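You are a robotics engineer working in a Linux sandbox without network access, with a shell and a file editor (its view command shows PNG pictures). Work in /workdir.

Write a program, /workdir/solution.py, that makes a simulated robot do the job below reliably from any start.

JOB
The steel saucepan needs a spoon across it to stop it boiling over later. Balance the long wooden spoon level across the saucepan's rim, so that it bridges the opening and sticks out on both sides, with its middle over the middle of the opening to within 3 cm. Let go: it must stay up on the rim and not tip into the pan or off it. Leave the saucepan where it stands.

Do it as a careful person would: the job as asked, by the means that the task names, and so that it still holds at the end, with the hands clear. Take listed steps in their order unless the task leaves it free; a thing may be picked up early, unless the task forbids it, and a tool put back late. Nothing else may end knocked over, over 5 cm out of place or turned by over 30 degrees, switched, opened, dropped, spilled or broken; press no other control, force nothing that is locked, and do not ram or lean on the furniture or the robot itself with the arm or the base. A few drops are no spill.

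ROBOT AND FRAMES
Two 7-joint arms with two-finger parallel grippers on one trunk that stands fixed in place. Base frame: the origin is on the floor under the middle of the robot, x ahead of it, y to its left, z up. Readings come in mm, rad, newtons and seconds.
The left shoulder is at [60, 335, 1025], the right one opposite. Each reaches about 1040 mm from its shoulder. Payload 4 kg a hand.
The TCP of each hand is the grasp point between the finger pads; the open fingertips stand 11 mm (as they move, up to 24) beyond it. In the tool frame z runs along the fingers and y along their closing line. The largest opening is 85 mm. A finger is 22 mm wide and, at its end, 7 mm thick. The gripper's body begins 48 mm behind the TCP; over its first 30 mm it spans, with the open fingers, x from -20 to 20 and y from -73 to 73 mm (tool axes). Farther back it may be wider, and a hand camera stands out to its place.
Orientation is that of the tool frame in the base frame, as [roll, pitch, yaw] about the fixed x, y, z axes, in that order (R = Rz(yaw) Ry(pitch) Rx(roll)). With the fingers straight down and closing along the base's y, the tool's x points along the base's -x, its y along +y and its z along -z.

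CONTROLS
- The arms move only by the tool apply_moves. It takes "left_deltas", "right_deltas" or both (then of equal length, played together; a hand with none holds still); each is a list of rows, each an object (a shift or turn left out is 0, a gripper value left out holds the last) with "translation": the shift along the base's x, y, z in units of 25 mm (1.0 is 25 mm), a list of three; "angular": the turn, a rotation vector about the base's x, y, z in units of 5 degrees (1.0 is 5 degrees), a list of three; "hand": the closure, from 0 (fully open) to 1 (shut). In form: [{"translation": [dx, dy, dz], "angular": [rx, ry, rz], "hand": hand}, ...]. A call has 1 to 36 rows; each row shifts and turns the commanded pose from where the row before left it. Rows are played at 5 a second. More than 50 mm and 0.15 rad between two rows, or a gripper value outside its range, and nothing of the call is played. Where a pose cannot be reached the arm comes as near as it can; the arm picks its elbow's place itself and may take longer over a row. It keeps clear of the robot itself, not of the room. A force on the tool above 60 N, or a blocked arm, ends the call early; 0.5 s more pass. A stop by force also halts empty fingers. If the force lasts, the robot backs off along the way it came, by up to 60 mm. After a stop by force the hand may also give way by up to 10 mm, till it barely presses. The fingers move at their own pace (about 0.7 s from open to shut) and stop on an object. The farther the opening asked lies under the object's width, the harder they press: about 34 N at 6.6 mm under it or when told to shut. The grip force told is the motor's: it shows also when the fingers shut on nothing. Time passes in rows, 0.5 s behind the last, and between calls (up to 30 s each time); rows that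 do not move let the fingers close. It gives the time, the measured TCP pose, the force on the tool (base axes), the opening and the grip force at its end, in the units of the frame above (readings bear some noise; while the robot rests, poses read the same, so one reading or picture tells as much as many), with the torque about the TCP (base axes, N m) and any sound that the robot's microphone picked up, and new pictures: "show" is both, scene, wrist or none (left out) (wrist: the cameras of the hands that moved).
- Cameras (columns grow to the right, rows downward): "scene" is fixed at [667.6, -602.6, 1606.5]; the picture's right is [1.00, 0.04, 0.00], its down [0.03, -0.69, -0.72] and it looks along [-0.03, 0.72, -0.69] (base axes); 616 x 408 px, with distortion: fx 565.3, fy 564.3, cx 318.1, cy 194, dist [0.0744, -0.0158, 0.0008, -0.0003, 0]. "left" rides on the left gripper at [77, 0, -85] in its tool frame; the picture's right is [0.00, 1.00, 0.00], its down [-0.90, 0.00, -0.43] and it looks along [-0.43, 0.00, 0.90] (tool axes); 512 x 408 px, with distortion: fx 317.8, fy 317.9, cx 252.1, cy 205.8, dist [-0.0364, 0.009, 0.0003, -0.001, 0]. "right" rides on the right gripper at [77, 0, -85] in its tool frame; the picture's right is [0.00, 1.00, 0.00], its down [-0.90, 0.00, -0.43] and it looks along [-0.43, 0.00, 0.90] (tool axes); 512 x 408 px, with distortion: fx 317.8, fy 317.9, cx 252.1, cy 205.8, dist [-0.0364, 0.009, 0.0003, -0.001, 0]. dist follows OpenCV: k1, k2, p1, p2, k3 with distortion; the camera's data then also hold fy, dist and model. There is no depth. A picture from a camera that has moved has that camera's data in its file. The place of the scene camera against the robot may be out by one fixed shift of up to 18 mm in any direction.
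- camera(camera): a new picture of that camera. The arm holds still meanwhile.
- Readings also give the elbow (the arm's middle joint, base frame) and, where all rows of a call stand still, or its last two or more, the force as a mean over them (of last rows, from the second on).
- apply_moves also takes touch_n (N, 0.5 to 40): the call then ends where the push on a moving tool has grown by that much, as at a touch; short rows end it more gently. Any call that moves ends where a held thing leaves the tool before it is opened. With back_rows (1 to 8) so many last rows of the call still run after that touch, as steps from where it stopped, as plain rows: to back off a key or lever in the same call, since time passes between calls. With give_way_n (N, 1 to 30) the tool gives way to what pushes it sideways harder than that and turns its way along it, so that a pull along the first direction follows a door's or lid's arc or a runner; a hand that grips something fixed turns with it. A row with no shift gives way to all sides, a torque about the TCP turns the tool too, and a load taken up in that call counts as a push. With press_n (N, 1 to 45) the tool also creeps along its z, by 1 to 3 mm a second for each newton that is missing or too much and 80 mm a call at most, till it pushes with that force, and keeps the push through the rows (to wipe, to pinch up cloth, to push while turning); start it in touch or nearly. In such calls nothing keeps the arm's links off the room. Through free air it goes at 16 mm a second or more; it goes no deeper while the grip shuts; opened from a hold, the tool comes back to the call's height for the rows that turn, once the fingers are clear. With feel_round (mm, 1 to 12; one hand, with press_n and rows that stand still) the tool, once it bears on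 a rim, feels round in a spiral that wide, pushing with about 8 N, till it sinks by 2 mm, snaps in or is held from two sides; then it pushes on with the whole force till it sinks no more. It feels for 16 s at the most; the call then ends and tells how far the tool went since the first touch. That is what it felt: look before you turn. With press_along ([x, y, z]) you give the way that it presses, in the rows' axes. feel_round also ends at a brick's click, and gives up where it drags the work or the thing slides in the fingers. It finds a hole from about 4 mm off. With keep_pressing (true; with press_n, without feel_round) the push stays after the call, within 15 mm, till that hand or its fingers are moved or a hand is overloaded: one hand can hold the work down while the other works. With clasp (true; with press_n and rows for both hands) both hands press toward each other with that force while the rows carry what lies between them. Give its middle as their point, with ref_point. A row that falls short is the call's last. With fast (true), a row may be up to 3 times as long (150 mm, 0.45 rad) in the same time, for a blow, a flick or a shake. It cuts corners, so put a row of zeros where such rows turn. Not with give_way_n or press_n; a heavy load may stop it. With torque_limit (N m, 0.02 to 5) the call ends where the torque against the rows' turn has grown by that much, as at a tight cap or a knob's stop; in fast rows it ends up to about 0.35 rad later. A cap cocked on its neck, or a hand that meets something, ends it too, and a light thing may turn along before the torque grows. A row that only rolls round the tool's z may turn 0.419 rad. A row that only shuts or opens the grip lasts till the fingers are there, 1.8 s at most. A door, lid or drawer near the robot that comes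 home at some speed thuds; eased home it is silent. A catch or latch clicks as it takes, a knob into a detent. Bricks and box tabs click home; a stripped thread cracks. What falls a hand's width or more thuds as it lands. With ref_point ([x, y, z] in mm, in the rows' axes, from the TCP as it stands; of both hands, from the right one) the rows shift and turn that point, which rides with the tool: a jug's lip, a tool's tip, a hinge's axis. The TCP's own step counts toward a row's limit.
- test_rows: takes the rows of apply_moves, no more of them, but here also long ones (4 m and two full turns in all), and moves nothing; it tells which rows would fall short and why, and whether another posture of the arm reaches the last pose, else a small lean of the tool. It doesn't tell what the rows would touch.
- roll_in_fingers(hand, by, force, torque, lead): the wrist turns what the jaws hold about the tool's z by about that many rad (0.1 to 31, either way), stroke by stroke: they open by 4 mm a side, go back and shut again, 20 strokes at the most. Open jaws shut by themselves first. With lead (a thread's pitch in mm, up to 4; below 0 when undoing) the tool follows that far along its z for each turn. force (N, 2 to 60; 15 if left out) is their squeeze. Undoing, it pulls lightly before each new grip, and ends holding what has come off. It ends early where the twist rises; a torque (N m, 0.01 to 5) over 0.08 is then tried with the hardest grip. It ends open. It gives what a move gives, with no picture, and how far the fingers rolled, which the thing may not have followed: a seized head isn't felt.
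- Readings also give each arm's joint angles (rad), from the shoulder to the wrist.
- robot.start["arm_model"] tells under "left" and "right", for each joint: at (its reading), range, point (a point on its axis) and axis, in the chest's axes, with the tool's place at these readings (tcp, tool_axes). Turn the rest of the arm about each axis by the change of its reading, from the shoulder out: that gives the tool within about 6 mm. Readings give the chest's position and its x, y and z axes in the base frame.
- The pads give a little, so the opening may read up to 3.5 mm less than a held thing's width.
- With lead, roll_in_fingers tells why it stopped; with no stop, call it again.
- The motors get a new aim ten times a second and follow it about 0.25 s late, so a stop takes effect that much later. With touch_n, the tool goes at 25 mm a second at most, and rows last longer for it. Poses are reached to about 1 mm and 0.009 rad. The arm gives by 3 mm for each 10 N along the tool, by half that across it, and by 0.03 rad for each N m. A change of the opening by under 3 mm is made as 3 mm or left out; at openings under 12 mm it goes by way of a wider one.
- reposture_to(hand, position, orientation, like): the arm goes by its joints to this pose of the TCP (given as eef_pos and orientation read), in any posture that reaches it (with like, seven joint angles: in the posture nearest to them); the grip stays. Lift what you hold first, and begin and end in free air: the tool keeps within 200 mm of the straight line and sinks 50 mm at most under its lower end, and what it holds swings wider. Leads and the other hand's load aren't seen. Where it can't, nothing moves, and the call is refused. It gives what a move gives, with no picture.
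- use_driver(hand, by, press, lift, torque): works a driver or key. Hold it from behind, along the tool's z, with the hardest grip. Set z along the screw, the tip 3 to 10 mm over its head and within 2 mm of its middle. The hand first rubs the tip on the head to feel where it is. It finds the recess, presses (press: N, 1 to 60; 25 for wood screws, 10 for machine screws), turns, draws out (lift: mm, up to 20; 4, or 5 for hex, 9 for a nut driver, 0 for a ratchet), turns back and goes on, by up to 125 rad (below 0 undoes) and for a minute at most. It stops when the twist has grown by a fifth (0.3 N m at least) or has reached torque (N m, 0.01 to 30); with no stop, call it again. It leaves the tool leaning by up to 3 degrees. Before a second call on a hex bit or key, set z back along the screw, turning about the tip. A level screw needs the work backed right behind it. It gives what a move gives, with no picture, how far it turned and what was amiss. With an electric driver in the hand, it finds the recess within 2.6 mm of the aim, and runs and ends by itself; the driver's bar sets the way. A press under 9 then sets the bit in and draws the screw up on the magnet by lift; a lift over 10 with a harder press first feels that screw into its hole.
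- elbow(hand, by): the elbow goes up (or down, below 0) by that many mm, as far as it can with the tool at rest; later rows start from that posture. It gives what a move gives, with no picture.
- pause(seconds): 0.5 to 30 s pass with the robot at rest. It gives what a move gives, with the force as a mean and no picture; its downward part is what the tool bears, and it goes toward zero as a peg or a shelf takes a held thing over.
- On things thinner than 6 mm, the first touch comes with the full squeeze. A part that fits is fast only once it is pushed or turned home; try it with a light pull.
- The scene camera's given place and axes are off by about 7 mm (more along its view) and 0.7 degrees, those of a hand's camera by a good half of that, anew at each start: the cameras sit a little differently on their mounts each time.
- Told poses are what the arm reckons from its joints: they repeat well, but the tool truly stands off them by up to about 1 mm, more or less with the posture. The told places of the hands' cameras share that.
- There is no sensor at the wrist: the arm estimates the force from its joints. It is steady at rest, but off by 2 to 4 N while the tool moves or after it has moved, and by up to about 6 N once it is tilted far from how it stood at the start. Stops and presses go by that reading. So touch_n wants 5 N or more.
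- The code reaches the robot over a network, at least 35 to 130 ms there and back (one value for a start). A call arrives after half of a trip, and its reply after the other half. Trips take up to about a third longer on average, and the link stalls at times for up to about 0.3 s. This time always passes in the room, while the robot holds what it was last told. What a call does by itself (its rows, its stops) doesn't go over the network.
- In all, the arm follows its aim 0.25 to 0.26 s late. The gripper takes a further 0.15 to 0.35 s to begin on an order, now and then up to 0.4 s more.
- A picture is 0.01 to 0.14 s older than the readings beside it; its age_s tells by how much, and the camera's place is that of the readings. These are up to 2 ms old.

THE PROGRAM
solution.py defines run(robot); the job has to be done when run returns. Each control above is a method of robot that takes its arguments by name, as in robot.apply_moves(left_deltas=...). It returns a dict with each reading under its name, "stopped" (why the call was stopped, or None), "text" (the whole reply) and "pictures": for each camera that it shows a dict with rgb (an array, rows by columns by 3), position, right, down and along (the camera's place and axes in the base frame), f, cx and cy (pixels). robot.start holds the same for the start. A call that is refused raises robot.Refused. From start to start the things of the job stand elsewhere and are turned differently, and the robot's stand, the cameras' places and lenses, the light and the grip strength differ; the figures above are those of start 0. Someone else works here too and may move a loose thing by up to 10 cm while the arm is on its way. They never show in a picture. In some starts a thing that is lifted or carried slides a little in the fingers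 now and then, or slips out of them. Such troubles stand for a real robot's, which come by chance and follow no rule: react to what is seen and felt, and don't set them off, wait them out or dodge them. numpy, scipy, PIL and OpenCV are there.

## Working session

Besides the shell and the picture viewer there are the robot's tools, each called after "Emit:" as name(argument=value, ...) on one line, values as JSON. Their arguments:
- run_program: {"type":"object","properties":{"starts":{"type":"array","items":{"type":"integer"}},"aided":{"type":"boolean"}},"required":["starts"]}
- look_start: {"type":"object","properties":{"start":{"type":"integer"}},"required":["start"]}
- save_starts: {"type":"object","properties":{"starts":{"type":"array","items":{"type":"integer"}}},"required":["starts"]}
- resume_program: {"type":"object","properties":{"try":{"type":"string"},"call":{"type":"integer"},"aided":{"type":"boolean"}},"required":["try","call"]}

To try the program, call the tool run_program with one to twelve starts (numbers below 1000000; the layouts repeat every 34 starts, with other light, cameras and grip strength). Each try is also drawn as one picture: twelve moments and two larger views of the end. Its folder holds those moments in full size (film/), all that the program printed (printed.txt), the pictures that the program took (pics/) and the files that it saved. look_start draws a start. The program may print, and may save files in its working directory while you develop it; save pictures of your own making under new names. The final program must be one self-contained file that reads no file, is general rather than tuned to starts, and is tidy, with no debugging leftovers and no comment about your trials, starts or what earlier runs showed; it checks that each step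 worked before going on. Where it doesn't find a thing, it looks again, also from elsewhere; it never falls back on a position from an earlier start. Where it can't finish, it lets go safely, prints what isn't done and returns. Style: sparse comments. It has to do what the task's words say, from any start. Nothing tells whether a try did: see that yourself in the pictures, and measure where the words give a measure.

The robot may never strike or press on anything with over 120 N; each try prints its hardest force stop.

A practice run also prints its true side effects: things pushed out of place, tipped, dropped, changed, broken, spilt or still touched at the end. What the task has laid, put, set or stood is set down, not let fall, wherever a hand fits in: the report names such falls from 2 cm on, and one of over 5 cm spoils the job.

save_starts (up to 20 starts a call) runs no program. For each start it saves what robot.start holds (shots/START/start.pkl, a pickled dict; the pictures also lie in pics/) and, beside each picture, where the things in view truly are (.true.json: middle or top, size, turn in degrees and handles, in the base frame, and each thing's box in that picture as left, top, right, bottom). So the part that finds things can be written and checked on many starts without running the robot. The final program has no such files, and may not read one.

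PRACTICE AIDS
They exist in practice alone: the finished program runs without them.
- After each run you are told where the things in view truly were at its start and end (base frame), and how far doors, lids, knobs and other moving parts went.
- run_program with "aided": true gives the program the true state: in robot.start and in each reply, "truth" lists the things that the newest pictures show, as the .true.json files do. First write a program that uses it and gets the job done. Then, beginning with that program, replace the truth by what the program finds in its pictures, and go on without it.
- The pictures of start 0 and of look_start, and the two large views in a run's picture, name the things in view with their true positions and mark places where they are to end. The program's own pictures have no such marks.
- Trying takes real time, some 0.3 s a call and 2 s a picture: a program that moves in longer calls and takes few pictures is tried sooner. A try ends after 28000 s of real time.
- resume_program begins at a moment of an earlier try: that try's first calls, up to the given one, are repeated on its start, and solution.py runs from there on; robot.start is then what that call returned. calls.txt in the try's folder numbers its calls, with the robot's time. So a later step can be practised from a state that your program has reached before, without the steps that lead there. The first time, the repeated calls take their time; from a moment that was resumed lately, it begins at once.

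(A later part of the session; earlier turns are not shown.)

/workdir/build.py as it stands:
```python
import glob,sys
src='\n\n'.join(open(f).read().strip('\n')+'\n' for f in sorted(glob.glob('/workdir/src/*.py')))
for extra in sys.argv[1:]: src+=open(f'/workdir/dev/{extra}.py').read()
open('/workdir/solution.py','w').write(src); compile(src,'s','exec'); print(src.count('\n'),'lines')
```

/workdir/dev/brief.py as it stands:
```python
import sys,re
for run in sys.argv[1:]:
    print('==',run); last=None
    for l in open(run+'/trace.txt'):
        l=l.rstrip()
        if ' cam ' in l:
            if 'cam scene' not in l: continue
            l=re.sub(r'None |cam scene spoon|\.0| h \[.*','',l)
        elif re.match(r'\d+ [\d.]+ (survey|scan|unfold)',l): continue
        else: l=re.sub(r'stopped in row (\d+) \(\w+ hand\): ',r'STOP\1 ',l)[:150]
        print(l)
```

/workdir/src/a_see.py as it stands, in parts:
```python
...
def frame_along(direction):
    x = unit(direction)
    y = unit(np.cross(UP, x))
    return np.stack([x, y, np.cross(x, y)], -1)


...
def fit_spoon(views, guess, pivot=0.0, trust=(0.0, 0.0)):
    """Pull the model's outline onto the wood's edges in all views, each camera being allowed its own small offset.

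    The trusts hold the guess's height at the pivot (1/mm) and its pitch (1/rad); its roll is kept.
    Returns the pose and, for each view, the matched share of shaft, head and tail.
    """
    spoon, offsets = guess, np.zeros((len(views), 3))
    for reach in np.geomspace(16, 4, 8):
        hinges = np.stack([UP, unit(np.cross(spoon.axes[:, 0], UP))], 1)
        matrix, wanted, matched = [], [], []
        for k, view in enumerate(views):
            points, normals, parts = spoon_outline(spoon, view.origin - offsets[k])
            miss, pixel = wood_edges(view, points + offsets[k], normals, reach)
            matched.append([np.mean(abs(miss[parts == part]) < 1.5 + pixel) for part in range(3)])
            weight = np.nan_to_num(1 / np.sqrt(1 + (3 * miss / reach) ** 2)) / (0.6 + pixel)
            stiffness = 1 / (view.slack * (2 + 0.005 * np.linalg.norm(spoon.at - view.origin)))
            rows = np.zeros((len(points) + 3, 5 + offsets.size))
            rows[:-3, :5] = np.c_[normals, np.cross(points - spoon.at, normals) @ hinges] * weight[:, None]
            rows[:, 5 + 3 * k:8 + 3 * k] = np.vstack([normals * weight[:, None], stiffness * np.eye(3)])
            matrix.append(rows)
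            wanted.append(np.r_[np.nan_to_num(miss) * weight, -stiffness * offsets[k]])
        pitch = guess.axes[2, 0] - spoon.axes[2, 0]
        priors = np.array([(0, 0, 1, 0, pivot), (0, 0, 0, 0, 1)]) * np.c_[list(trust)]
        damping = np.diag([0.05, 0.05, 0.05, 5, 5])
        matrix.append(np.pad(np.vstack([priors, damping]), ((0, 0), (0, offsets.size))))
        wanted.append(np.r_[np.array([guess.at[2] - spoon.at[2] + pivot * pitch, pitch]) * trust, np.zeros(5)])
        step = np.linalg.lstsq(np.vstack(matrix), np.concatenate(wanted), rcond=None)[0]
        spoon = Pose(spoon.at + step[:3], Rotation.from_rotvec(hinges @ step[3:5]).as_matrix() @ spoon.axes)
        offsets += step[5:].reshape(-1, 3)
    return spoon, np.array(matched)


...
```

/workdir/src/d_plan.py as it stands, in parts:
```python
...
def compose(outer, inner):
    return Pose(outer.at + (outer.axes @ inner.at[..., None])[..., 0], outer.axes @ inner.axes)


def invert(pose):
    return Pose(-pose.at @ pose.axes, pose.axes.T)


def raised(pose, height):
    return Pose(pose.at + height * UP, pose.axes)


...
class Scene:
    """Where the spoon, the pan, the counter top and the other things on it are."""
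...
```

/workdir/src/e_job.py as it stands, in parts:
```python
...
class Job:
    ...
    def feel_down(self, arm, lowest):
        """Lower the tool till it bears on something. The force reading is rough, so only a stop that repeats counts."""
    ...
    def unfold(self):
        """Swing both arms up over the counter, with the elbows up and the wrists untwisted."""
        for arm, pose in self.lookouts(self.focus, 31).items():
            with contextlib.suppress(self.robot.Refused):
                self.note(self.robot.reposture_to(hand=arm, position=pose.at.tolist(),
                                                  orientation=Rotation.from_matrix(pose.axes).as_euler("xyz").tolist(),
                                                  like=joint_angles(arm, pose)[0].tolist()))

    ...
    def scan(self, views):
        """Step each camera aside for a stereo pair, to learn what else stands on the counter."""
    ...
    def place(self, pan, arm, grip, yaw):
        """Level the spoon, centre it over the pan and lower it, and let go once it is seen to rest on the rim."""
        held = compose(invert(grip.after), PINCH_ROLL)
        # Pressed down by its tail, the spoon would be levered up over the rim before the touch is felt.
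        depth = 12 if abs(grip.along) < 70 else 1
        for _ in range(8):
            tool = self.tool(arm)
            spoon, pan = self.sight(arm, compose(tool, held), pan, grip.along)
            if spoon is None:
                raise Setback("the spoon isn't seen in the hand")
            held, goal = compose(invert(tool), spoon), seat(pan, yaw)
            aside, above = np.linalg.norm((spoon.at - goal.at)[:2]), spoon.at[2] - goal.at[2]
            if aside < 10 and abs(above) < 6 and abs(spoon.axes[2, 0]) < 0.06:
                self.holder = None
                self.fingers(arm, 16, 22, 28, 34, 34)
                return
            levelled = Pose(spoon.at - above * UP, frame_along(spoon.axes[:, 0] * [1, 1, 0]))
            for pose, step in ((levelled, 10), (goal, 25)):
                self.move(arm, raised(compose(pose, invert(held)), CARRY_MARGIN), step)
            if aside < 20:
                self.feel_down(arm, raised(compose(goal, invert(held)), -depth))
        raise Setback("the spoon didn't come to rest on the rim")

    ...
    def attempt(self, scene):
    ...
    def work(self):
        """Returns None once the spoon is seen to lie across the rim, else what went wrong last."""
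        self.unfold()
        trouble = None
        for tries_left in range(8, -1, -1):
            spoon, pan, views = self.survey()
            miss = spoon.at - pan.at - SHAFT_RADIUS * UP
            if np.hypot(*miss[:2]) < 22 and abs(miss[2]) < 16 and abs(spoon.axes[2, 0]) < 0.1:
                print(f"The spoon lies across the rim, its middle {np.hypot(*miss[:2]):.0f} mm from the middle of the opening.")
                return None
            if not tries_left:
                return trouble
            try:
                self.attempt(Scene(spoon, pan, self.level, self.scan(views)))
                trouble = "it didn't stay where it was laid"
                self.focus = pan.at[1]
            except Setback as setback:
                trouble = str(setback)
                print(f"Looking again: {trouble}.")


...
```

```bash
cd /workdir && python dev/brief.py runs/014_start18 | head -150
```

```text
== runs/014_start18
0 0.0
11 survey  [565, -25, 922] yaw -90 tilt 0 [914, 930]
      find_spoon [566.5 -29.5 923.4] yaw -90.3 pitch -0.4
      find_pan [ 727.4 -201.1 1010.2] 0
      plan cost 3.0 left s 0 face 0 lean 45 yaw -54
16 28.9  right [496.5, -316.4, 1347.9] w 85.2 F [-1.5, 0.8, 0.6] j [-0.0, -0.1, 0.3, 1.3, -0.6, 1.4, 0.1]
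17 32.8 pick/move left [566.9, -20.3, 1060.6] w 36.5 F [1.3, -1.2, 0.9] j [0.3, 0.6, 0.1, 1.3, -0.9, 1.2, 1.7]
20 pick/confirm/sight  [565, -25, 922] yaw -90 tilt 0 [914, 930]
      find_pan [ 727.9 -206.1 1010.2] 358
      track_spoon [564.7 -28.5 923.1] yaw -90.3 pitch 0.1
21 35.1 pick/move left [565.0, -19.4, 986.8] w 36.8 F [1.9, -0.9, 1.3] j [0.3, 0.6, 0.1, 1.5, -1.0, 1.1, 1.8]
24 pick/confirm/sight  [565, -25, 922] yaw -90 tilt 0 [914, 930]
      find_pan [ 728.  -206.2 1010.2] 358
      track_spoon [565.1 -28.2 923.1] yaw -90.3 pitch -0.3
25 37.2 pick/move left [564.6, -19.4, 956.1] w 36.5 F [1.5, -1.0, 0.6] j [0.3, 0.7, 0.0, 1.5, -1.0, 1.0, 1.9]
26 40.3 pick/feel_down left [564.9, -19.8, 938.2] w 36.8 F [1.1, -0.5, 1.4] j [0.3, 0.7, 0.0, 1.5, -1.0, 1.0, 1.9] STOP12 the force on the tool change
27 41.5 pick/feel_down left [565.0, -19.7, 938.2] w 36.8 F [1.0, -0.1, 1.4] j [0.3, 0.7, 0.0, 1.5, -1.0, 1.0, 1.9] STOP3 the force on the tool changed
30 pick/confirm/sight  [565, -25, 922] yaw -90 tilt 0 [914, 930]
      find_pan [ 728.  -206.2 1010.2] 358
      track_spoon [565.2 -27.5 922.9] yaw -90.3 pitch -0.4
31 46.0 pick/fingers left [564.9, -19.4, 939.2] w 11.2 F [-0.6, 0.8, 3.1] j [0.3, 0.7, 0.0, 1.5, -1.0, 1.0, 1.9]
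32 47.3 lift/move left [565.1, -19.6, 960.2] w 11.2 F [2.1, -0.8, 0.0] j [0.3, 0.7, 0.0, 1.5, -1.0, 1.0, 1.9]
33 48.9 lift/move left [565.0, -19.8, 1044.4] w 11.2 F [2.2, -0.8, -1.1] j [0.3, 0.6, 0.0, 1.4, -0.9, 1.2, 1.7]
34 50.9 _drop/move left [672.3, -138.6, 1045.1] w 11.2 F [1.1, 0.2, 0.4] j [0.6, 0.7, 0.2, 1.1, -0.9, 0.8, 1.1]
35 52.6 _drop/fingers left [672.1, -138.6, 1045.4] w 30.5 F [1.0, 0.1, 0.6] j [0.6, 0.7, 0.2, 1.1, -0.9, 0.8, 1.1]
36 53.8 withdraw left [671.9, -138.2, 1084.9] w 30.5 F [0.4, -1.2, -0.3] j [0.6, 0.7, 0.2, 1.0, -0.8, 0.9, 1.0]
45 survey  [690, -160, 996] yaw -62 tilt 33 [908, 1085]
      find_spoon [ 689.6 -161.9  999.8] yaw -62.2 pitch -31.0
      find_pan [ 728.3 -203.3 1006.3] 0
      plan cost 14.0 right s -55 face -16 lean 26 yaw -60
50 67.2  left [496.0, 192.7, 1362.9] w 85.2 F [-1.3, 0.4, 1.7] j [1.4, -0.4, 0.9, 1.4, 0.1, 1.1, -0.7]
51 70.6 pick/move right [663.9, -125.9, 1153.6] w 36.0 F [-1.0, -0.2, -0.1] j [0.3, 0.5, -0.1, 1.0, 0.0, 1.2, -1.7]
54 pick/confirm/sight  [690, -160, 996] yaw -62 tilt 33 [908, 1085]
      find_pan [ 728.  -202.7 1006.3] 358
      track_spoon [ 685.9 -159.4  999.7] yaw -62.1 pitch -30.8
55 73.2 pick/move right [641.3, -131.9, 1079.7] w 36.0 F [-1.1, 0.5, -0.2] j [0.2, 0.4, -0.1, 1.3, 0.0, 1.0, -1.7]
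58 pick/confirm/sight  [690, -160, 996] yaw -62 tilt 33 [908, 1085]
      find_pan [ 728.  -201.4 1006.3] 0
      track_spoon [ 687.3 -155.7  999.2] yaw -62.1 pitch -31.1
59 76.1 pick/move right [661.3, -119.5, 1038.0] w 36.0 F [-0.5, 0.8, -0.1] j [0.3, 0.5, -0.1, 1.3, 0.0, 0.9, -1.7]
62 pick/confirm/sight  [690, -160, 996] yaw -62 tilt 33 [908, 1085]
      find_pan [ 727.4 -201.4 1006.3] 134
      track_spoon [ 690.3 -180.5 1006.7] yaw -66.6 pitch -22.4
63 78.4 withdraw right [647.7, -126.0, 1069.5] w 36.0 F [-0.9, 0.9, -0.6] j [0.3, 0.4, -0.1, 1.3, 0.0, 0.9, -1.7]
64 79.5 withdraw right [647.3, -126.3, 1109.7] w 36.0 F [-0.6, 0.4, -0.4] j [0.3, 0.4, -0.1, 1.2, 0.0, 1.1, -1.7]
73 survey  [690, -160, 996] yaw -62 tilt 33 [908, 1085]
      find_spoon [ 688.6 -161.8 1001.3] yaw -62.1 pitch -31.4
      find_pan [ 728.3 -201.6 1006.3] 0
      plan cost 16.0 right s -115 face -27 lean 38 yaw -60
78 94.0  left [495.4, 194.9, 1362.7] w 85.2 F [-0.8, -0.3, 1.3] j [1.6, -0.5, 0.8, 1.4, 0.4, 1.1, -0.9]
79 97.5 pick/move right [636.5, -76.1, 1187.8] w 36.5 F [-0.6, 0.0, -1.1] j [0.4, 0.6, -0.4, 0.8, 0.6, 1.5, -2.1]
82 pick/confirm/sight  [690, -160, 996] yaw -62 tilt 33 [908, 1085]
      find_pan [ 728.  -202.7 1006.3] 0
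      track_spoon [ 686.2 -162.8 1002.6] yaw -62.4 pitch -30.6
83 100.1 pick/move right [613.3, -70.6, 1114.9] w 36.8 F [-0.1, 0.5, 0.3] j [0.4, 0.5, -0.4, 1.1, 0.6, 1.3, -2.2]
86 pick/confirm/sight  [690, -160, 996] yaw -62 tilt 33 [908, 1085]
      find_pan [ 730.4 -203.7 1006.3] 0
      track_spoon [ 687.4 -159.7 1000.8] yaw -62.0 pitch -31.2
87 102.9 pick/move right [635.1, -73.9, 1072.3] w 36.5 F [-0.5, -0.1, 1.2] j [0.4, 0.6, -0.4, 1.2, 0.6, 1.2, -2.2]
90 pick/confirm/sight  [690, -160, 996] yaw -62 tilt 33 [908, 1085]
      find_pan [ 729.7 -203.1 1006.3] 0
      track_spoon [ 687.  -159.9 1003.2] yaw -62.7 pitch -29.7
91 107.1 pick/fingers right [634.9, -73.4, 1072.4] w 12.5 F [-0.8, 0.2, 2.4] j [0.4, 0.6, -0.4, 1.2, 0.6, 1.2, -2.2]
92 108.3 lift/move right [635.2, -73.5, 1153.9] w 0.0 F [0.1, 0.6, 0.6] j [0.4, 0.6, -0.4, 0.9, 0.6, 1.4, -2.1] STOP4 the held thing left the tool; th
93 109.5 withdraw right [619.5, -70.5, 1185.0] w 0.0 F [-0.9, 0.1, -1.5] j [0.4, 0.5, -0.4, 0.8, 0.6, 1.5, -2.1]
94 110.7 withdraw right [619.5, -70.4, 1225.2] w 0.0 F [0.2, 0.6, -1.2] j [0.5, 0.6, -0.4, 0.6, 0.6, 1.6, -2.0]
103 survey  [701, -156, 995] yaw -66 tilt 33 [908, 1083]
      find_spoon [ 699.2 -158.4 1002.3] yaw -65.5 pitch -31.0
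      find_pan [ 726.5 -205.3 1006.3] 0
      plan cost 15.0 right s 40 face -8 lean 29 yaw -66
108 126.0  left [495.6, 194.4, 1362.4] w 85.2 F [-0.9, -0.3, 2.1] j [2.4, 0.2, 2.7, 1.4, -0.9, 1.3, 0.0]
109 129.5 pick/move right [712.2, -195.5, 1105.6] w 36.5 F [-0.3, -1.9, 0.7] j [0.0, 0.8, -0.6, 0.5, 0.4, 1.6, -1.6]
112 pick/confirm/sight  [701, -156, 995] yaw -66 tilt 33 [908, 1083]
      find_pan [ 725.3 -203.  1006.3] 0
      track_spoon [ 700.9 -160.4 1000.8] yaw -66.1 pitch -30.0
113 132.0 pick/move right [703.9, -200.8, 1037.8] w 36.5 F [-0.6, -0.1, 1.0] j [-0.1, 0.8, -0.6, 0.9, 0.4, 1.4, -1.7]
116 pick/confirm/sight  [701, -156, 995] yaw -66 tilt 33 [908, 1083]
      find_pan [ 728.1 -203.1 1006.3] 0
      track_spoon [ 701.7 -159.7 1000. ] yaw -66.1 pitch -30.1
117 134.8 pick/move right [714.1, -196.7, 990.9] w 36.5 F [-0.5, 0.7, -0.2] j [-0.0, 0.8, -0.6, 0.9, 0.4, 1.3, -1.7]
120 pick/confirm/sight  [701, -156, 995] yaw -66 tilt 33 [908, 1083]
      find_pan None
      track_spoon [ 702.1 -159.8  999.2] yaw -66.2 pitch -29.9
121 139.0 pick/fingers right [714.0, -196.5, 991.4] w 11.2 F [-0.3, 0.2, -0.8] j [-0.1, 0.8, -0.6, 0.9, 0.4, 1.3, -1.7]
122 140.6 lift/move right [714.2, -196.5, 1085.6] w 0.0 F [0.2, -0.1, 0.0] j [0.0, 0.8, -0.6, 0.6, 0.4, 1.6, -1.6] STOP6 the held thing left the tool;
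123 141.8 withdraw right [706.2, -199.3, 1119.9] w 0.0 F [0.3, -0.2, 0.3] j [0.0, 0.8, -0.6, 0.5, 0.4, 1.7, -1.6]
124 143.0 withdraw right [707.0, -199.0, 1158.9] w 0.0 F [-0.1, 0.4, 0.1] j [0.2, 0.9, -0.5, 0.1, 0.5, 1.9, -1.5]
133 survey  [707, -154, 994] yaw -67 tilt 31 [911, 1078]
      find_spoon [ 705.7 -155.5 1001.3] yaw -66.7 pitch -30.6
      find_pan [ 727.6 -204.8 1006.3] 0
      plan cost 19.2 right s 40 face -8 lean 29 yaw -66
138 157.9  left [496.3, 196.4, 1363.0] w 85.2 F [-1.6, 0.1, 0.5] j [2.4, 0.2, 2.7, 1.4, -0.8, 1.3, 0.0]
139 162.0 pick/move right [718.3, -192.1, 1105.5] w 35.5 F [-0.5, 0.5, 0.5] j [-2.8, -0.9, -2.1, 0.4, -1.0, 1.8, -1.3]
142 pick/confirm/sight  [707, -154, 994] yaw -67 tilt 31 [911, 1078]
      find_pan [ 724.5 -203.9 1006.3] 0
      track_spoon [ 706.8 -157.4  999.6] yaw -66.9 pitch -29.8
143 164.2 pick/move right [709.0, -197.1, 1036.4] w 36.0 F [-0.1, 0.2, -0.1] j [-2.6, -0.9, -2.0, 0.8, -0.9, 1.5, -1.1]
146 pick/confirm/sight  [707, -154, 994] yaw -67 tilt 31 [911, 1078]
      find_pan [ 725.1 -204.2 1006.3] 0
      track_spoon [ 707.8 -158.7  998.8] yaw -67.0 pitch -29.9
147 166.9 pick/move right [720.4, -196.8, 990.1] w 35.5 F [-1.7, -0.3, -0.2] j [-2.6, -0.9, -2.0, 0.9, -0.9, 1.5, -1.1]
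150 pick/confirm/sight  [707, -154, 994] yaw -67 tilt 31 [911, 1078]
      find_pan None
      track_spoon [ 704.8 -157.  1012.1] yaw -66.4 pitch -30.3
151 170.3 pick/fingers right [720.5, -197.0, 990.2] w 10.8 F [-1.7, -0.2, 0.0] j [-2.6, -0.9, -2.0, 0.9, -0.9, 1.5, -1.1]
152 171.8 lift/move right [720.8, -197.5, 1081.6] w 11.2 F [-0.2, 0.1, -0.6] j [-2.7, -0.9, -2.0, 0.6, -0.9, 1.7, -1.2]
155 place/sight  [708, -154, 1085] yaw -68 tilt 31 [1002, 1169]
      find_pan [ 727.2 -203.1 1006.3] 0
      track_spoon [ 705.8 -155.7 1100.6] yaw -68.5 pitch -27.6
156 174.7 place/move right [721.9, -200.5, 1034.6] w 10.8 F [-0.3, 0.6, 3.9] j [-2.3, -1.0, -1.8, 1.1, -0.7, 1.2, -1.1]
157 175.7 place/move right [742.3, -241.7, 1035.3] w 10.8 F [-2.1, 0.4, 7.2] j [-2.4, -0.9, -1.8, 1.1, -0.7, 1.1, -1.0]
160 place/sight  [730, -200, 1015] yaw -67 tilt 8 [1003, 1026]
      find_pan [ 727.3 -203.2 1006.3] 0
      track_spoon [ 725.5 -198.  1030.3] yaw -66.7 pitch 1.3
161 177.7 place/move right [742.7, -241.7, 1034.4] w 11.2 F [-2.2, 0.3, 10.7] j [-2.4, -0.9, -1.8, 1.1, -0.7, 1.1, -1.0]
162 178.4 place/move right [742.9, -241.7, 1034.1] w 11.2 F [-0.2, 0.4, 12.2] j [-2.4, -0.9, -1.8, 1.1, -0.7, 1.1, -1.0]
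163 179.7 place/feel_down right [742.5, -242.4, 1033.4] w 11.2 F [0.8, -0.9, 0.3] j [-2.4, -0.9, -1.8, 1.1, -0.7, 1.1, -1.0] STOP4 the force on the to
164 181.1 place/feel_down right [741.3, -241.5, 1033.5] w 11.2 F [0.5, -0.3, 0.0] j [-2.4, -0.9, -1.8, 1.1, -0.7, 1.2, -1.0] STOP4 the force on the to
167 place/sight  [728, -199, 1014] yaw -67 tilt 1 [1005, 1023]
      find_pan [ 727.2 -203.2 1006.3] 0
      track_spoon [ 724.6 -198.  1028.4] yaw -66.7 pitch 0.9
168 183.0 place/move right [741.4, -242.1, 1033.7] w 11.2 F [0.3, -1.2, 1.0] j [-2.4, -0.9, -1.8, 1.1, -0.7, 1.1, -1.0]
169 184.0 place/move right [741.8, -241.7, 1033.6] w 11.2 F [-1.0, -1.8, 3.8] j [-2.4, -0.9, -1.8, 1.1, -0.7, 1.1, -1.0]
170 185.4 place/feel_down right [741.7, -241.3, 1033.7] w 11.2 F [-0.5, -0.9, 0.5] j [-2.4, -0.9, -1.8, 1.1, -0.7, 1.1, -1.0] STOP4 the force on the t
171 186.6 place/feel_down right [742.2, -241.4, 1034.1] w 10.8 F [-0.4, -0.7, 0.0] j [-2.4, -0.9, -1.8, 1.1, -0.7, 1.1, -1.0] STOP3 the force on the t
174 place/sight  [729, -199, 1014] yaw -66 tilt 5 [1004, 1024]
      find_pan [ 727.4 -203.3 1006.3] 0
      track_spoon [ 725.4 -198.  1028.4] yaw -66.1 pitch 1.2
175 188.5 place/move right [742.5, -241.6, 1034.6] w 10.8 F [-0.6, 0.1, 2.0] j [-2.4, -0.9, -1.9, 1.1, -0.7, 1.2, -1.0]
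176 189.3 place/move right [742.6, -241.7, 1034.3] w 10.8 F [-1.1, -0.6, 4.2] j [-2.4, -0.9, -1.9, 1.1, -0.7, 1.2, -1.0]
177 190.7 place/feel_down right [742.3, -241.7, 1034.5] w 10.8 F [-0.4, 0.2, -0.5] j [-2.4, -0.9, -1.8, 1.1, -0.7, 1.2, -1.0] STOP4 the force on the t
178 192.0 place/feel_down right [742.3, -241.2, 1034.8] w 10.8 F [-0.9, -0.3, 0.3] j [-2.4, -0.9, -1.8, 1.1, -0.8, 1.2, -1.0] STOP4 the force on the t
181 place/sight  [729, -198, 1015] yaw -66 tilt 6 [1004, 1026]
      find_pan [ 727.7 -203.6 1006.3] 0
      track_spoon [ 726.2 -197.6 1028.9] yaw -66.6 pitch 0.8
182 193.9 place/move right [742.1, -241.2, 1035.0] w 10.8 F [-1.3, -0.7, 2.6] j [-2.4, -0.9, -1.9, 1.0, -0.8, 1.2, -1.0]
183 194.7 place/move right [742.1, -241.3, 1034.9] w 10.8 F [-1.3, -0.1, 4.3] j [-2.4, -0.9, -1.9, 1.1, -0.8, 1.2, -1.0]
184 196.0 place/feel_down right [742.0, -241.2, 1034.9] w 10.8 F [-0.5, -0.2, 0.4] j [-2.4, -0.9, -1.9, 1.0, -0.8, 1.2, -1.0] STOP4 the force on the t
185 197.4 place/feel_down right [741.5, -241.3, 1034.9] w 10.8 F [-0.8, -0.3, 0.0] j [-2.4, -0.9, -1.9, 1.1, -0.8, 1.2, -1.0] STOP4 the force on the t
188 place/sight  [729, -198, 1015] yaw -66 tilt 6 [1004, 1026]
      find_pan [ 727.7 -203.6 1006.3] 0
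      track_spoon [ 725.7 -198.1 1028.4] yaw -66.7 pitch 1.0
189 199.3 place/move right [741.9, -241.8, 1035.4] w 10.8 F [-0.3, -1.1, 2.2] j [-2.4, -0.9, -1.9, 1.0, -0.8, 1.2, -1.0]
190 200.1 place/move right [742.3, -241.6, 1035.4] w 10.8 F [-1.2, -0.8, 4.2] j [-2.4, -0.9, -1.9, 1.0, -0.8, 1.2, -1.0]
191 201.5 place/feel_down right [742.4, -241.4, 1035.1] w 10.8 F [0.1, -0.2, 1.4] j [-2.4, -0.9, -1.9, 1.0, -0.8, 1.2, -1.0] STOP4 the force on the to
192 202.9 place/feel_down right [741.1, -241.2, 1035.0] w 10.8 F [0.0, 0.2, 1.1] j [-2.4, -0.9, -1.9, 1.1, -0.8, 1.2, -1.0] STOP4 the force on the too
195 place/sight  [728, -197, 1015] yaw -66 tilt 5 [1004, 1026]
      find_pan [ 727.7 -203.6 1006.3] 0
      track_spoon [ 725.3 -197.9 1028.1] yaw -66.3 pitch 0.7Exception ignored on flushing sys.stdout:
BrokenPipeError: [Errno 32] Broken pipe
```

```bash
cd /workdir && python - <<'E'
import re
p='src/a_see.py'; s=open(p).read()
old=s[s.index("    The trusts hold the guess's height"):s.index("    Returns the pose and, for each view")]
s=s.replace(old,"    The trusts keep the shaft from rising off the guess's pivot (1/mm) and hold its pitch (1/rad); its roll is kept.\n")
s=s.replace("""    spoon, offsets = guess, np.zeros((len(views), 3))
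""","""    spoon, offsets, rise = guess, np.zeros((len(views), 3)), frame_along(guess.axes[:, 0])[:, 2]
""")
s=s.replace("""        pitch = guess.axes[2, 0] - spoon.axes[2, 0]
        priors = np.array([(0, 0, 1, 0, pivot), (0, 0, 0, 0, 1)]) * np.c_[list(trust)]
""","""        pitch = -spoon.axes[:, 0] @ rise
        priors = np.array([(*rise, 0, pivot), (0, 0, 0, 0, 1)]) * np.c_[list(trust)]
""")
s=s.replace("np.array([guess.at[2] - spoon.at[2] + pivot * pitch, pitch])","np.array([(guess.at - spoon.at) @ rise + pivot * pitch, pitch])")
open(p,'w').write(s)
p='src/e_job.py'; s=open(p).read()
s=s.replace("""        depth = 12 if abs(grip.along) < 70 else 1
        for _ in range(8):""","""        depth = 12 if abs(grip.along) < 70 else 1
        bearing_down = False
        for _ in range(8):""")
s=s.replace("if aside < 10 and abs(above) < 6 and abs(spoon.axes[2, 0]) < 0.06:","if aside < 10 and abs(above) < (15 if bearing_down else 6) and abs(spoon.axes[2, 0]) < 0.06:")
s=s.replace("""            if aside < 20:
                self.feel_down(arm, raised(compose(goal, invert(held)), -depth))
""","""            bearing_down = aside < 20 and self.feel_down(arm, raised(compose(goal, invert(held)), -depth))
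""")
s=s.replace("bearing_down","touching")
s=s.replace("""                self.attempt(Scene(spoon, pan, self.level, self.scan(views)))
""","""                scene = Scene(spoon, pan, self.level, self.scan(views))
                if self.failures:
                    self.unfold()
                self.attempt(scene)
""")
open(p,'w').write(s)
E
python build.py hook drop; python dev/brief.py runs/014_start21 | head -75
```

```text
824 lines
== runs/014_start21
0 0.0
11 survey  [510, -30, 922] yaw -90 tilt 0 [914, 930]
      find_spoon [518.5 -26.6 915.5] yaw -89.9 pitch 0.4
      find_pan [ 531.5 -334.2 1002.3] 8
      plan cost 1.2 left s 0 face 0 lean 45 yaw -90
16 29.6  right [495.6, -327.9, 1343.8] w 85.2 F [-3.7, 1.5, -1.8] j [0.1, -0.1, 0.4, 1.3, -0.4, 1.3, 0.1]
17 33.8 pick/move left [518.2, -17.7, 1052.4] w 36.4 F [1.5, -1.7, -0.5] j [0.2, 0.5, -0.1, 1.5, -0.8, 1.1, 1.7]
20 pick/confirm/sight  [510, -30, 922] yaw -90 tilt 0 [914, 930]
      find_pan [ 532.2 -336.  1002.3] 6
      track_spoon [517.2 -33.2 916.4] yaw -90.0 pitch 0.7
21 36.1 pick/move left [517.2, -24.3, 978.9] w 36.4 F [2.0, -4.7, -0.8] j [0.2, 0.6, -0.2, 1.6, -0.9, 0.9, 1.8]
24 pick/confirm/sight  [510, -30, 922] yaw -90 tilt 0 [914, 930]
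      find_pan [ 530.4 -336.  1002.3] 6
      track_spoon [516.8 -32.2 916.3] yaw -89.9 pitch 1.1
25 38.2 pick/move left [517.4, -23.2, 948.5] w 36.4 F [0.2, -2.5, 0.3] j [0.2, 0.6, -0.2, 1.7, -0.9, 0.8, 1.9]
26 40.6 pick/feel_down left [516.8, -23.7, 937.6] w 36.4 F [0.6, -2.9, 1.7] j [0.2, 0.6, -0.2, 1.7, -1.0, 0.8, 1.9] STOP9 the force on the tool change
27 41.8 pick/feel_down left [517.0, -23.6, 937.5] w 36.4 F [0.7, -2.8, 1.9] j [0.2, 0.6, -0.2, 1.7, -1.0, 0.8, 2.0] STOP3 the force on the tool change
30 pick/confirm/sight  [510, -30, 922] yaw -90 tilt 0 [914, 930]
      find_pan [ 530.4 -336.  1002.3] 6
      track_spoon [516.1 -31.9 916.3] yaw -89.8 pitch 1.2
31 46.6 pick/fingers left [517.7, -23.0, 938.6] w 11.2 F [1.1, -4.5, 3.7] j [0.2, 0.6, -0.2, 1.7, -1.0, 0.8, 2.0]
32 47.8 lift/move left [517.6, -23.5, 959.1] w 11.2 F [2.6, -4.4, -2.1] j [0.2, 0.6, -0.2, 1.7, -0.9, 0.9, 1.9]
33 49.4 lift/move left [517.0, -23.5, 1050.5] w 11.2 F [1.2, -4.2, -2.4] j [0.2, 0.5, -0.1, 1.5, -0.8, 1.0, 1.7]
34 51.6 _drop/move left [527.2, -222.9, 1047.6] w 11.2 F [0.2, -3.7, -1.6] j [0.6, 0.7, -0.1, 1.1, -0.7, 0.9, 1.3]
35 53.2 _drop/fingers left [526.6, -222.2, 1048.1] w 30.0 F [2.3, -3.1, -0.2] j [0.6, 0.7, -0.1, 1.1, -0.7, 0.9, 1.3]
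36 54.3 withdraw left [526.7, -221.5, 1087.8] w 30.0 F [-0.1, -4.9, -0.2] j [0.6, 0.7, -0.1, 1.0, -0.7, 1.0, 1.2]
45 survey  [532, -193, 985] yaw -89 tilt 35 [904, 1066]
      find_spoon [ 539.8 -190.5  980.6] yaw -88.7 pitch 26.2
      find_pan [ 531.1 -334.5 1005.7] 8
      plan cost 1.9 right s 0 face -8 lean 29 yaw -90
50 68.3  left [496.3, 113.9, 1363.4] w 85.2 F [1.8, -3.7, -1.2] j [1.2, -0.2, 0.7, 1.4, -0.0, 1.0, -0.7]
51 72.3 pick/move right [536.1, -183.0, 1113.0] w 36.0 F [-3.4, 0.2, -0.1] j [0.7, 0.7, -0.2, 1.1, 1.0, 1.9, -2.4]
54 pick/confirm/sight  [532, -193, 985] yaw -89 tilt 35 [904, 1066]
      find_pan [ 529.8 -341.8 1005.7] 8
      track_spoon [ 537.3 -200.   981.1] yaw -88.7 pitch 26.6
55 75.1 pick/move right [523.1, -155.6, 1014.9] w 36.0 F [-3.6, 1.9, -0.6] j [0.8, 0.8, -0.1, 1.3, 0.9, 1.8, -2.6]
58 pick/confirm/sight  [532, -193, 985] yaw -89 tilt 35 [904, 1066]
      find_pan [ 532.1 -336.8 1005.7] 8
      track_spoon [ 537.  -200.2  982.1] yaw -88.5 pitch 26.7
59 77.8 pick/move right [533.4, -192.7, 991.8] w 36.0 F [-4.7, 1.8, 0.4] j [0.7, 0.8, -0.2, 1.4, 0.9, 1.7, -2.6]
62 pick/confirm/sight  [532, -193, 985] yaw -89 tilt 35 [904, 1066]
      find_pan [ 532.1 -336.2 1005.7] 8
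      track_spoon [ 536.9 -200.3  983. ] yaw -88.5 pitch 26.8
63 81.7 pick/fingers right [532.4, -193.1, 992.1] w 11.2 F [-4.8, 1.7, 0.3] j [0.7, 0.8, -0.2, 1.4, 0.9, 1.7, -2.6]
64 83.9 lift/move right [532.7, -193.0, 1103.8] w 11.2 F [-2.1, 0.8, -1.3] j [0.7, 0.7, -0.1, 1.2, 0.9, 1.8, -2.4]
67 place/sight  [539, -192, 1081] yaw -89 tilt 37 [999, 1162]
      find_pan [ 527.5 -343.8 1005.7] 6
      track_spoon [ 538.9 -190.5 1094.6] yaw -89.0 pitch 25.9
68 87.2 place/move right [532.9, -196.6, 1034.6] w 11.2 F [-4.1, 2.2, -2.2] j [0.5, 0.5, -0.2, 1.5, 0.7, 1.4, -2.6]
69 89.0 place/move right [520.1, -344.6, 1033.7] w 11.2 F [-4.5, 2.1, -1.4] j [0.2, 0.3, -0.1, 1.8, 0.7, 1.1, -2.4]
72 place/sight  [527, -330, 1015] yaw -90 tilt 22 [994, 1036]
      find_pan [ 534.6 -407.8 1005.7] 16
      track_spoon [ 527.4 -318.1 1027.1] yaw -89.5 pitch -1.5
73 91.0 place/move right [520.1, -344.1, 1034.9] w 11.2 F [-4.8, 2.4, -1.7] j [0.3, 0.3, -0.1, 1.8, 0.8, 1.1, -2.4]
74 92.4 place/move right [527.0, -428.3, 1034.2] w 11.2 F [-2.3, 1.5, -2.0] j [0.1, 0.3, -0.1, 1.8, 0.8, 1.0, -2.3]
77 place/sight  [534, -408, 1016] yaw -90 tilt 21 [998, 1034]
      find_pan None
      track_spoon [ 533.9 -408.6 1026.1] yaw -91.1 pitch 0.1
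78 94.4 place/move right [527.1, -427.7, 1035.7] w 11.2 F [-2.2, 1.6, -2.0] j [0.1, 0.3, -0.1, 1.8, 0.8, 1.0, -2.3]
79 95.2 place/move right [528.6, -422.4, 1035.5] w 11.2 F [-2.6, 0.7, -2.1] j [0.1, 0.3, -0.1, 1.8, 0.8, 1.0, -2.2]
80 96.7 place/feel_down right [528.2, -421.8, 1032.5] w 11.2 F [-2.4, 1.1, -1.2] j [0.1, 0.3, -0.1, 1.8, 0.8, 1.0, -2.3] STOP5 the force on the tool c
81 97.9 place/feel_down right [528.2, -421.8, 1032.5] w 11.2 F [-2.5, 1.2, -1.2] j [0.1, 0.3, -0.1, 1.8, 0.8, 1.0, -2.3] STOP3 the force on the tool c
84 place/sight  [534, -402, 1015] yaw -89 tilt 21 [998, 1031]
      find_pan None
      track_spoon [ 535.1 -405.3 1023.7] yaw -89.3 pitch 0.7
85 99.7 place/move right [527.9, -421.9, 1035.4] w 11.2 F [-2.7, 1.3, -3.0] j [0.1, 0.2, -0.1, 1.8, 0.8, 1.0, -2.2]
86 100.5 place/move right [527.9, -418.7, 1036.4] w 11.2 F [-2.7, 1.4, -2.1] j [0.1, 0.3, -0.1, 1.8, 0.8, 1.0, -2.3]
87 102.1 place/feel_down right [527.6, -418.8, 1032.2] w 11.2 F [-2.4, 0.9, -1.2] j [0.1, 0.3, -0.1, 1.8, 0.8, 1.0, -2.3] STOP5 the force on the tool 
88 103.3 place/feel_down right [527.5, -418.7, 1032.2] w 11.2 F [-2.8, 1.2, -1.1] j [0.1, 0.3, -0.1, 1.8, 0.8, 1.0, -2.3] STOP3 the force on the tool 
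91 place/sight  [534, -399, 1015] yaw -90 tilt 21 [998, 1031]
      find_pan None
      track_spoon [ 535.1 -403.4 1022.9] yaw -89.7 pitch 1.0
92 105.2 place/move right [527.9, -418.9, 1037.1] w 11.2 F [-1.8, 1.0, -2.3] j [0.1, 0.2, -0.1, 1.8, 0.7, 1.0, -2.2]
93 106.0 place/move right [526.7, -417.4, 1035.5] w 11.2 F [-2.1, 1.0, -2.1] j [0.1, 0.3, -0.1, 1.8, 0.7, 1.0, -2.2]
```

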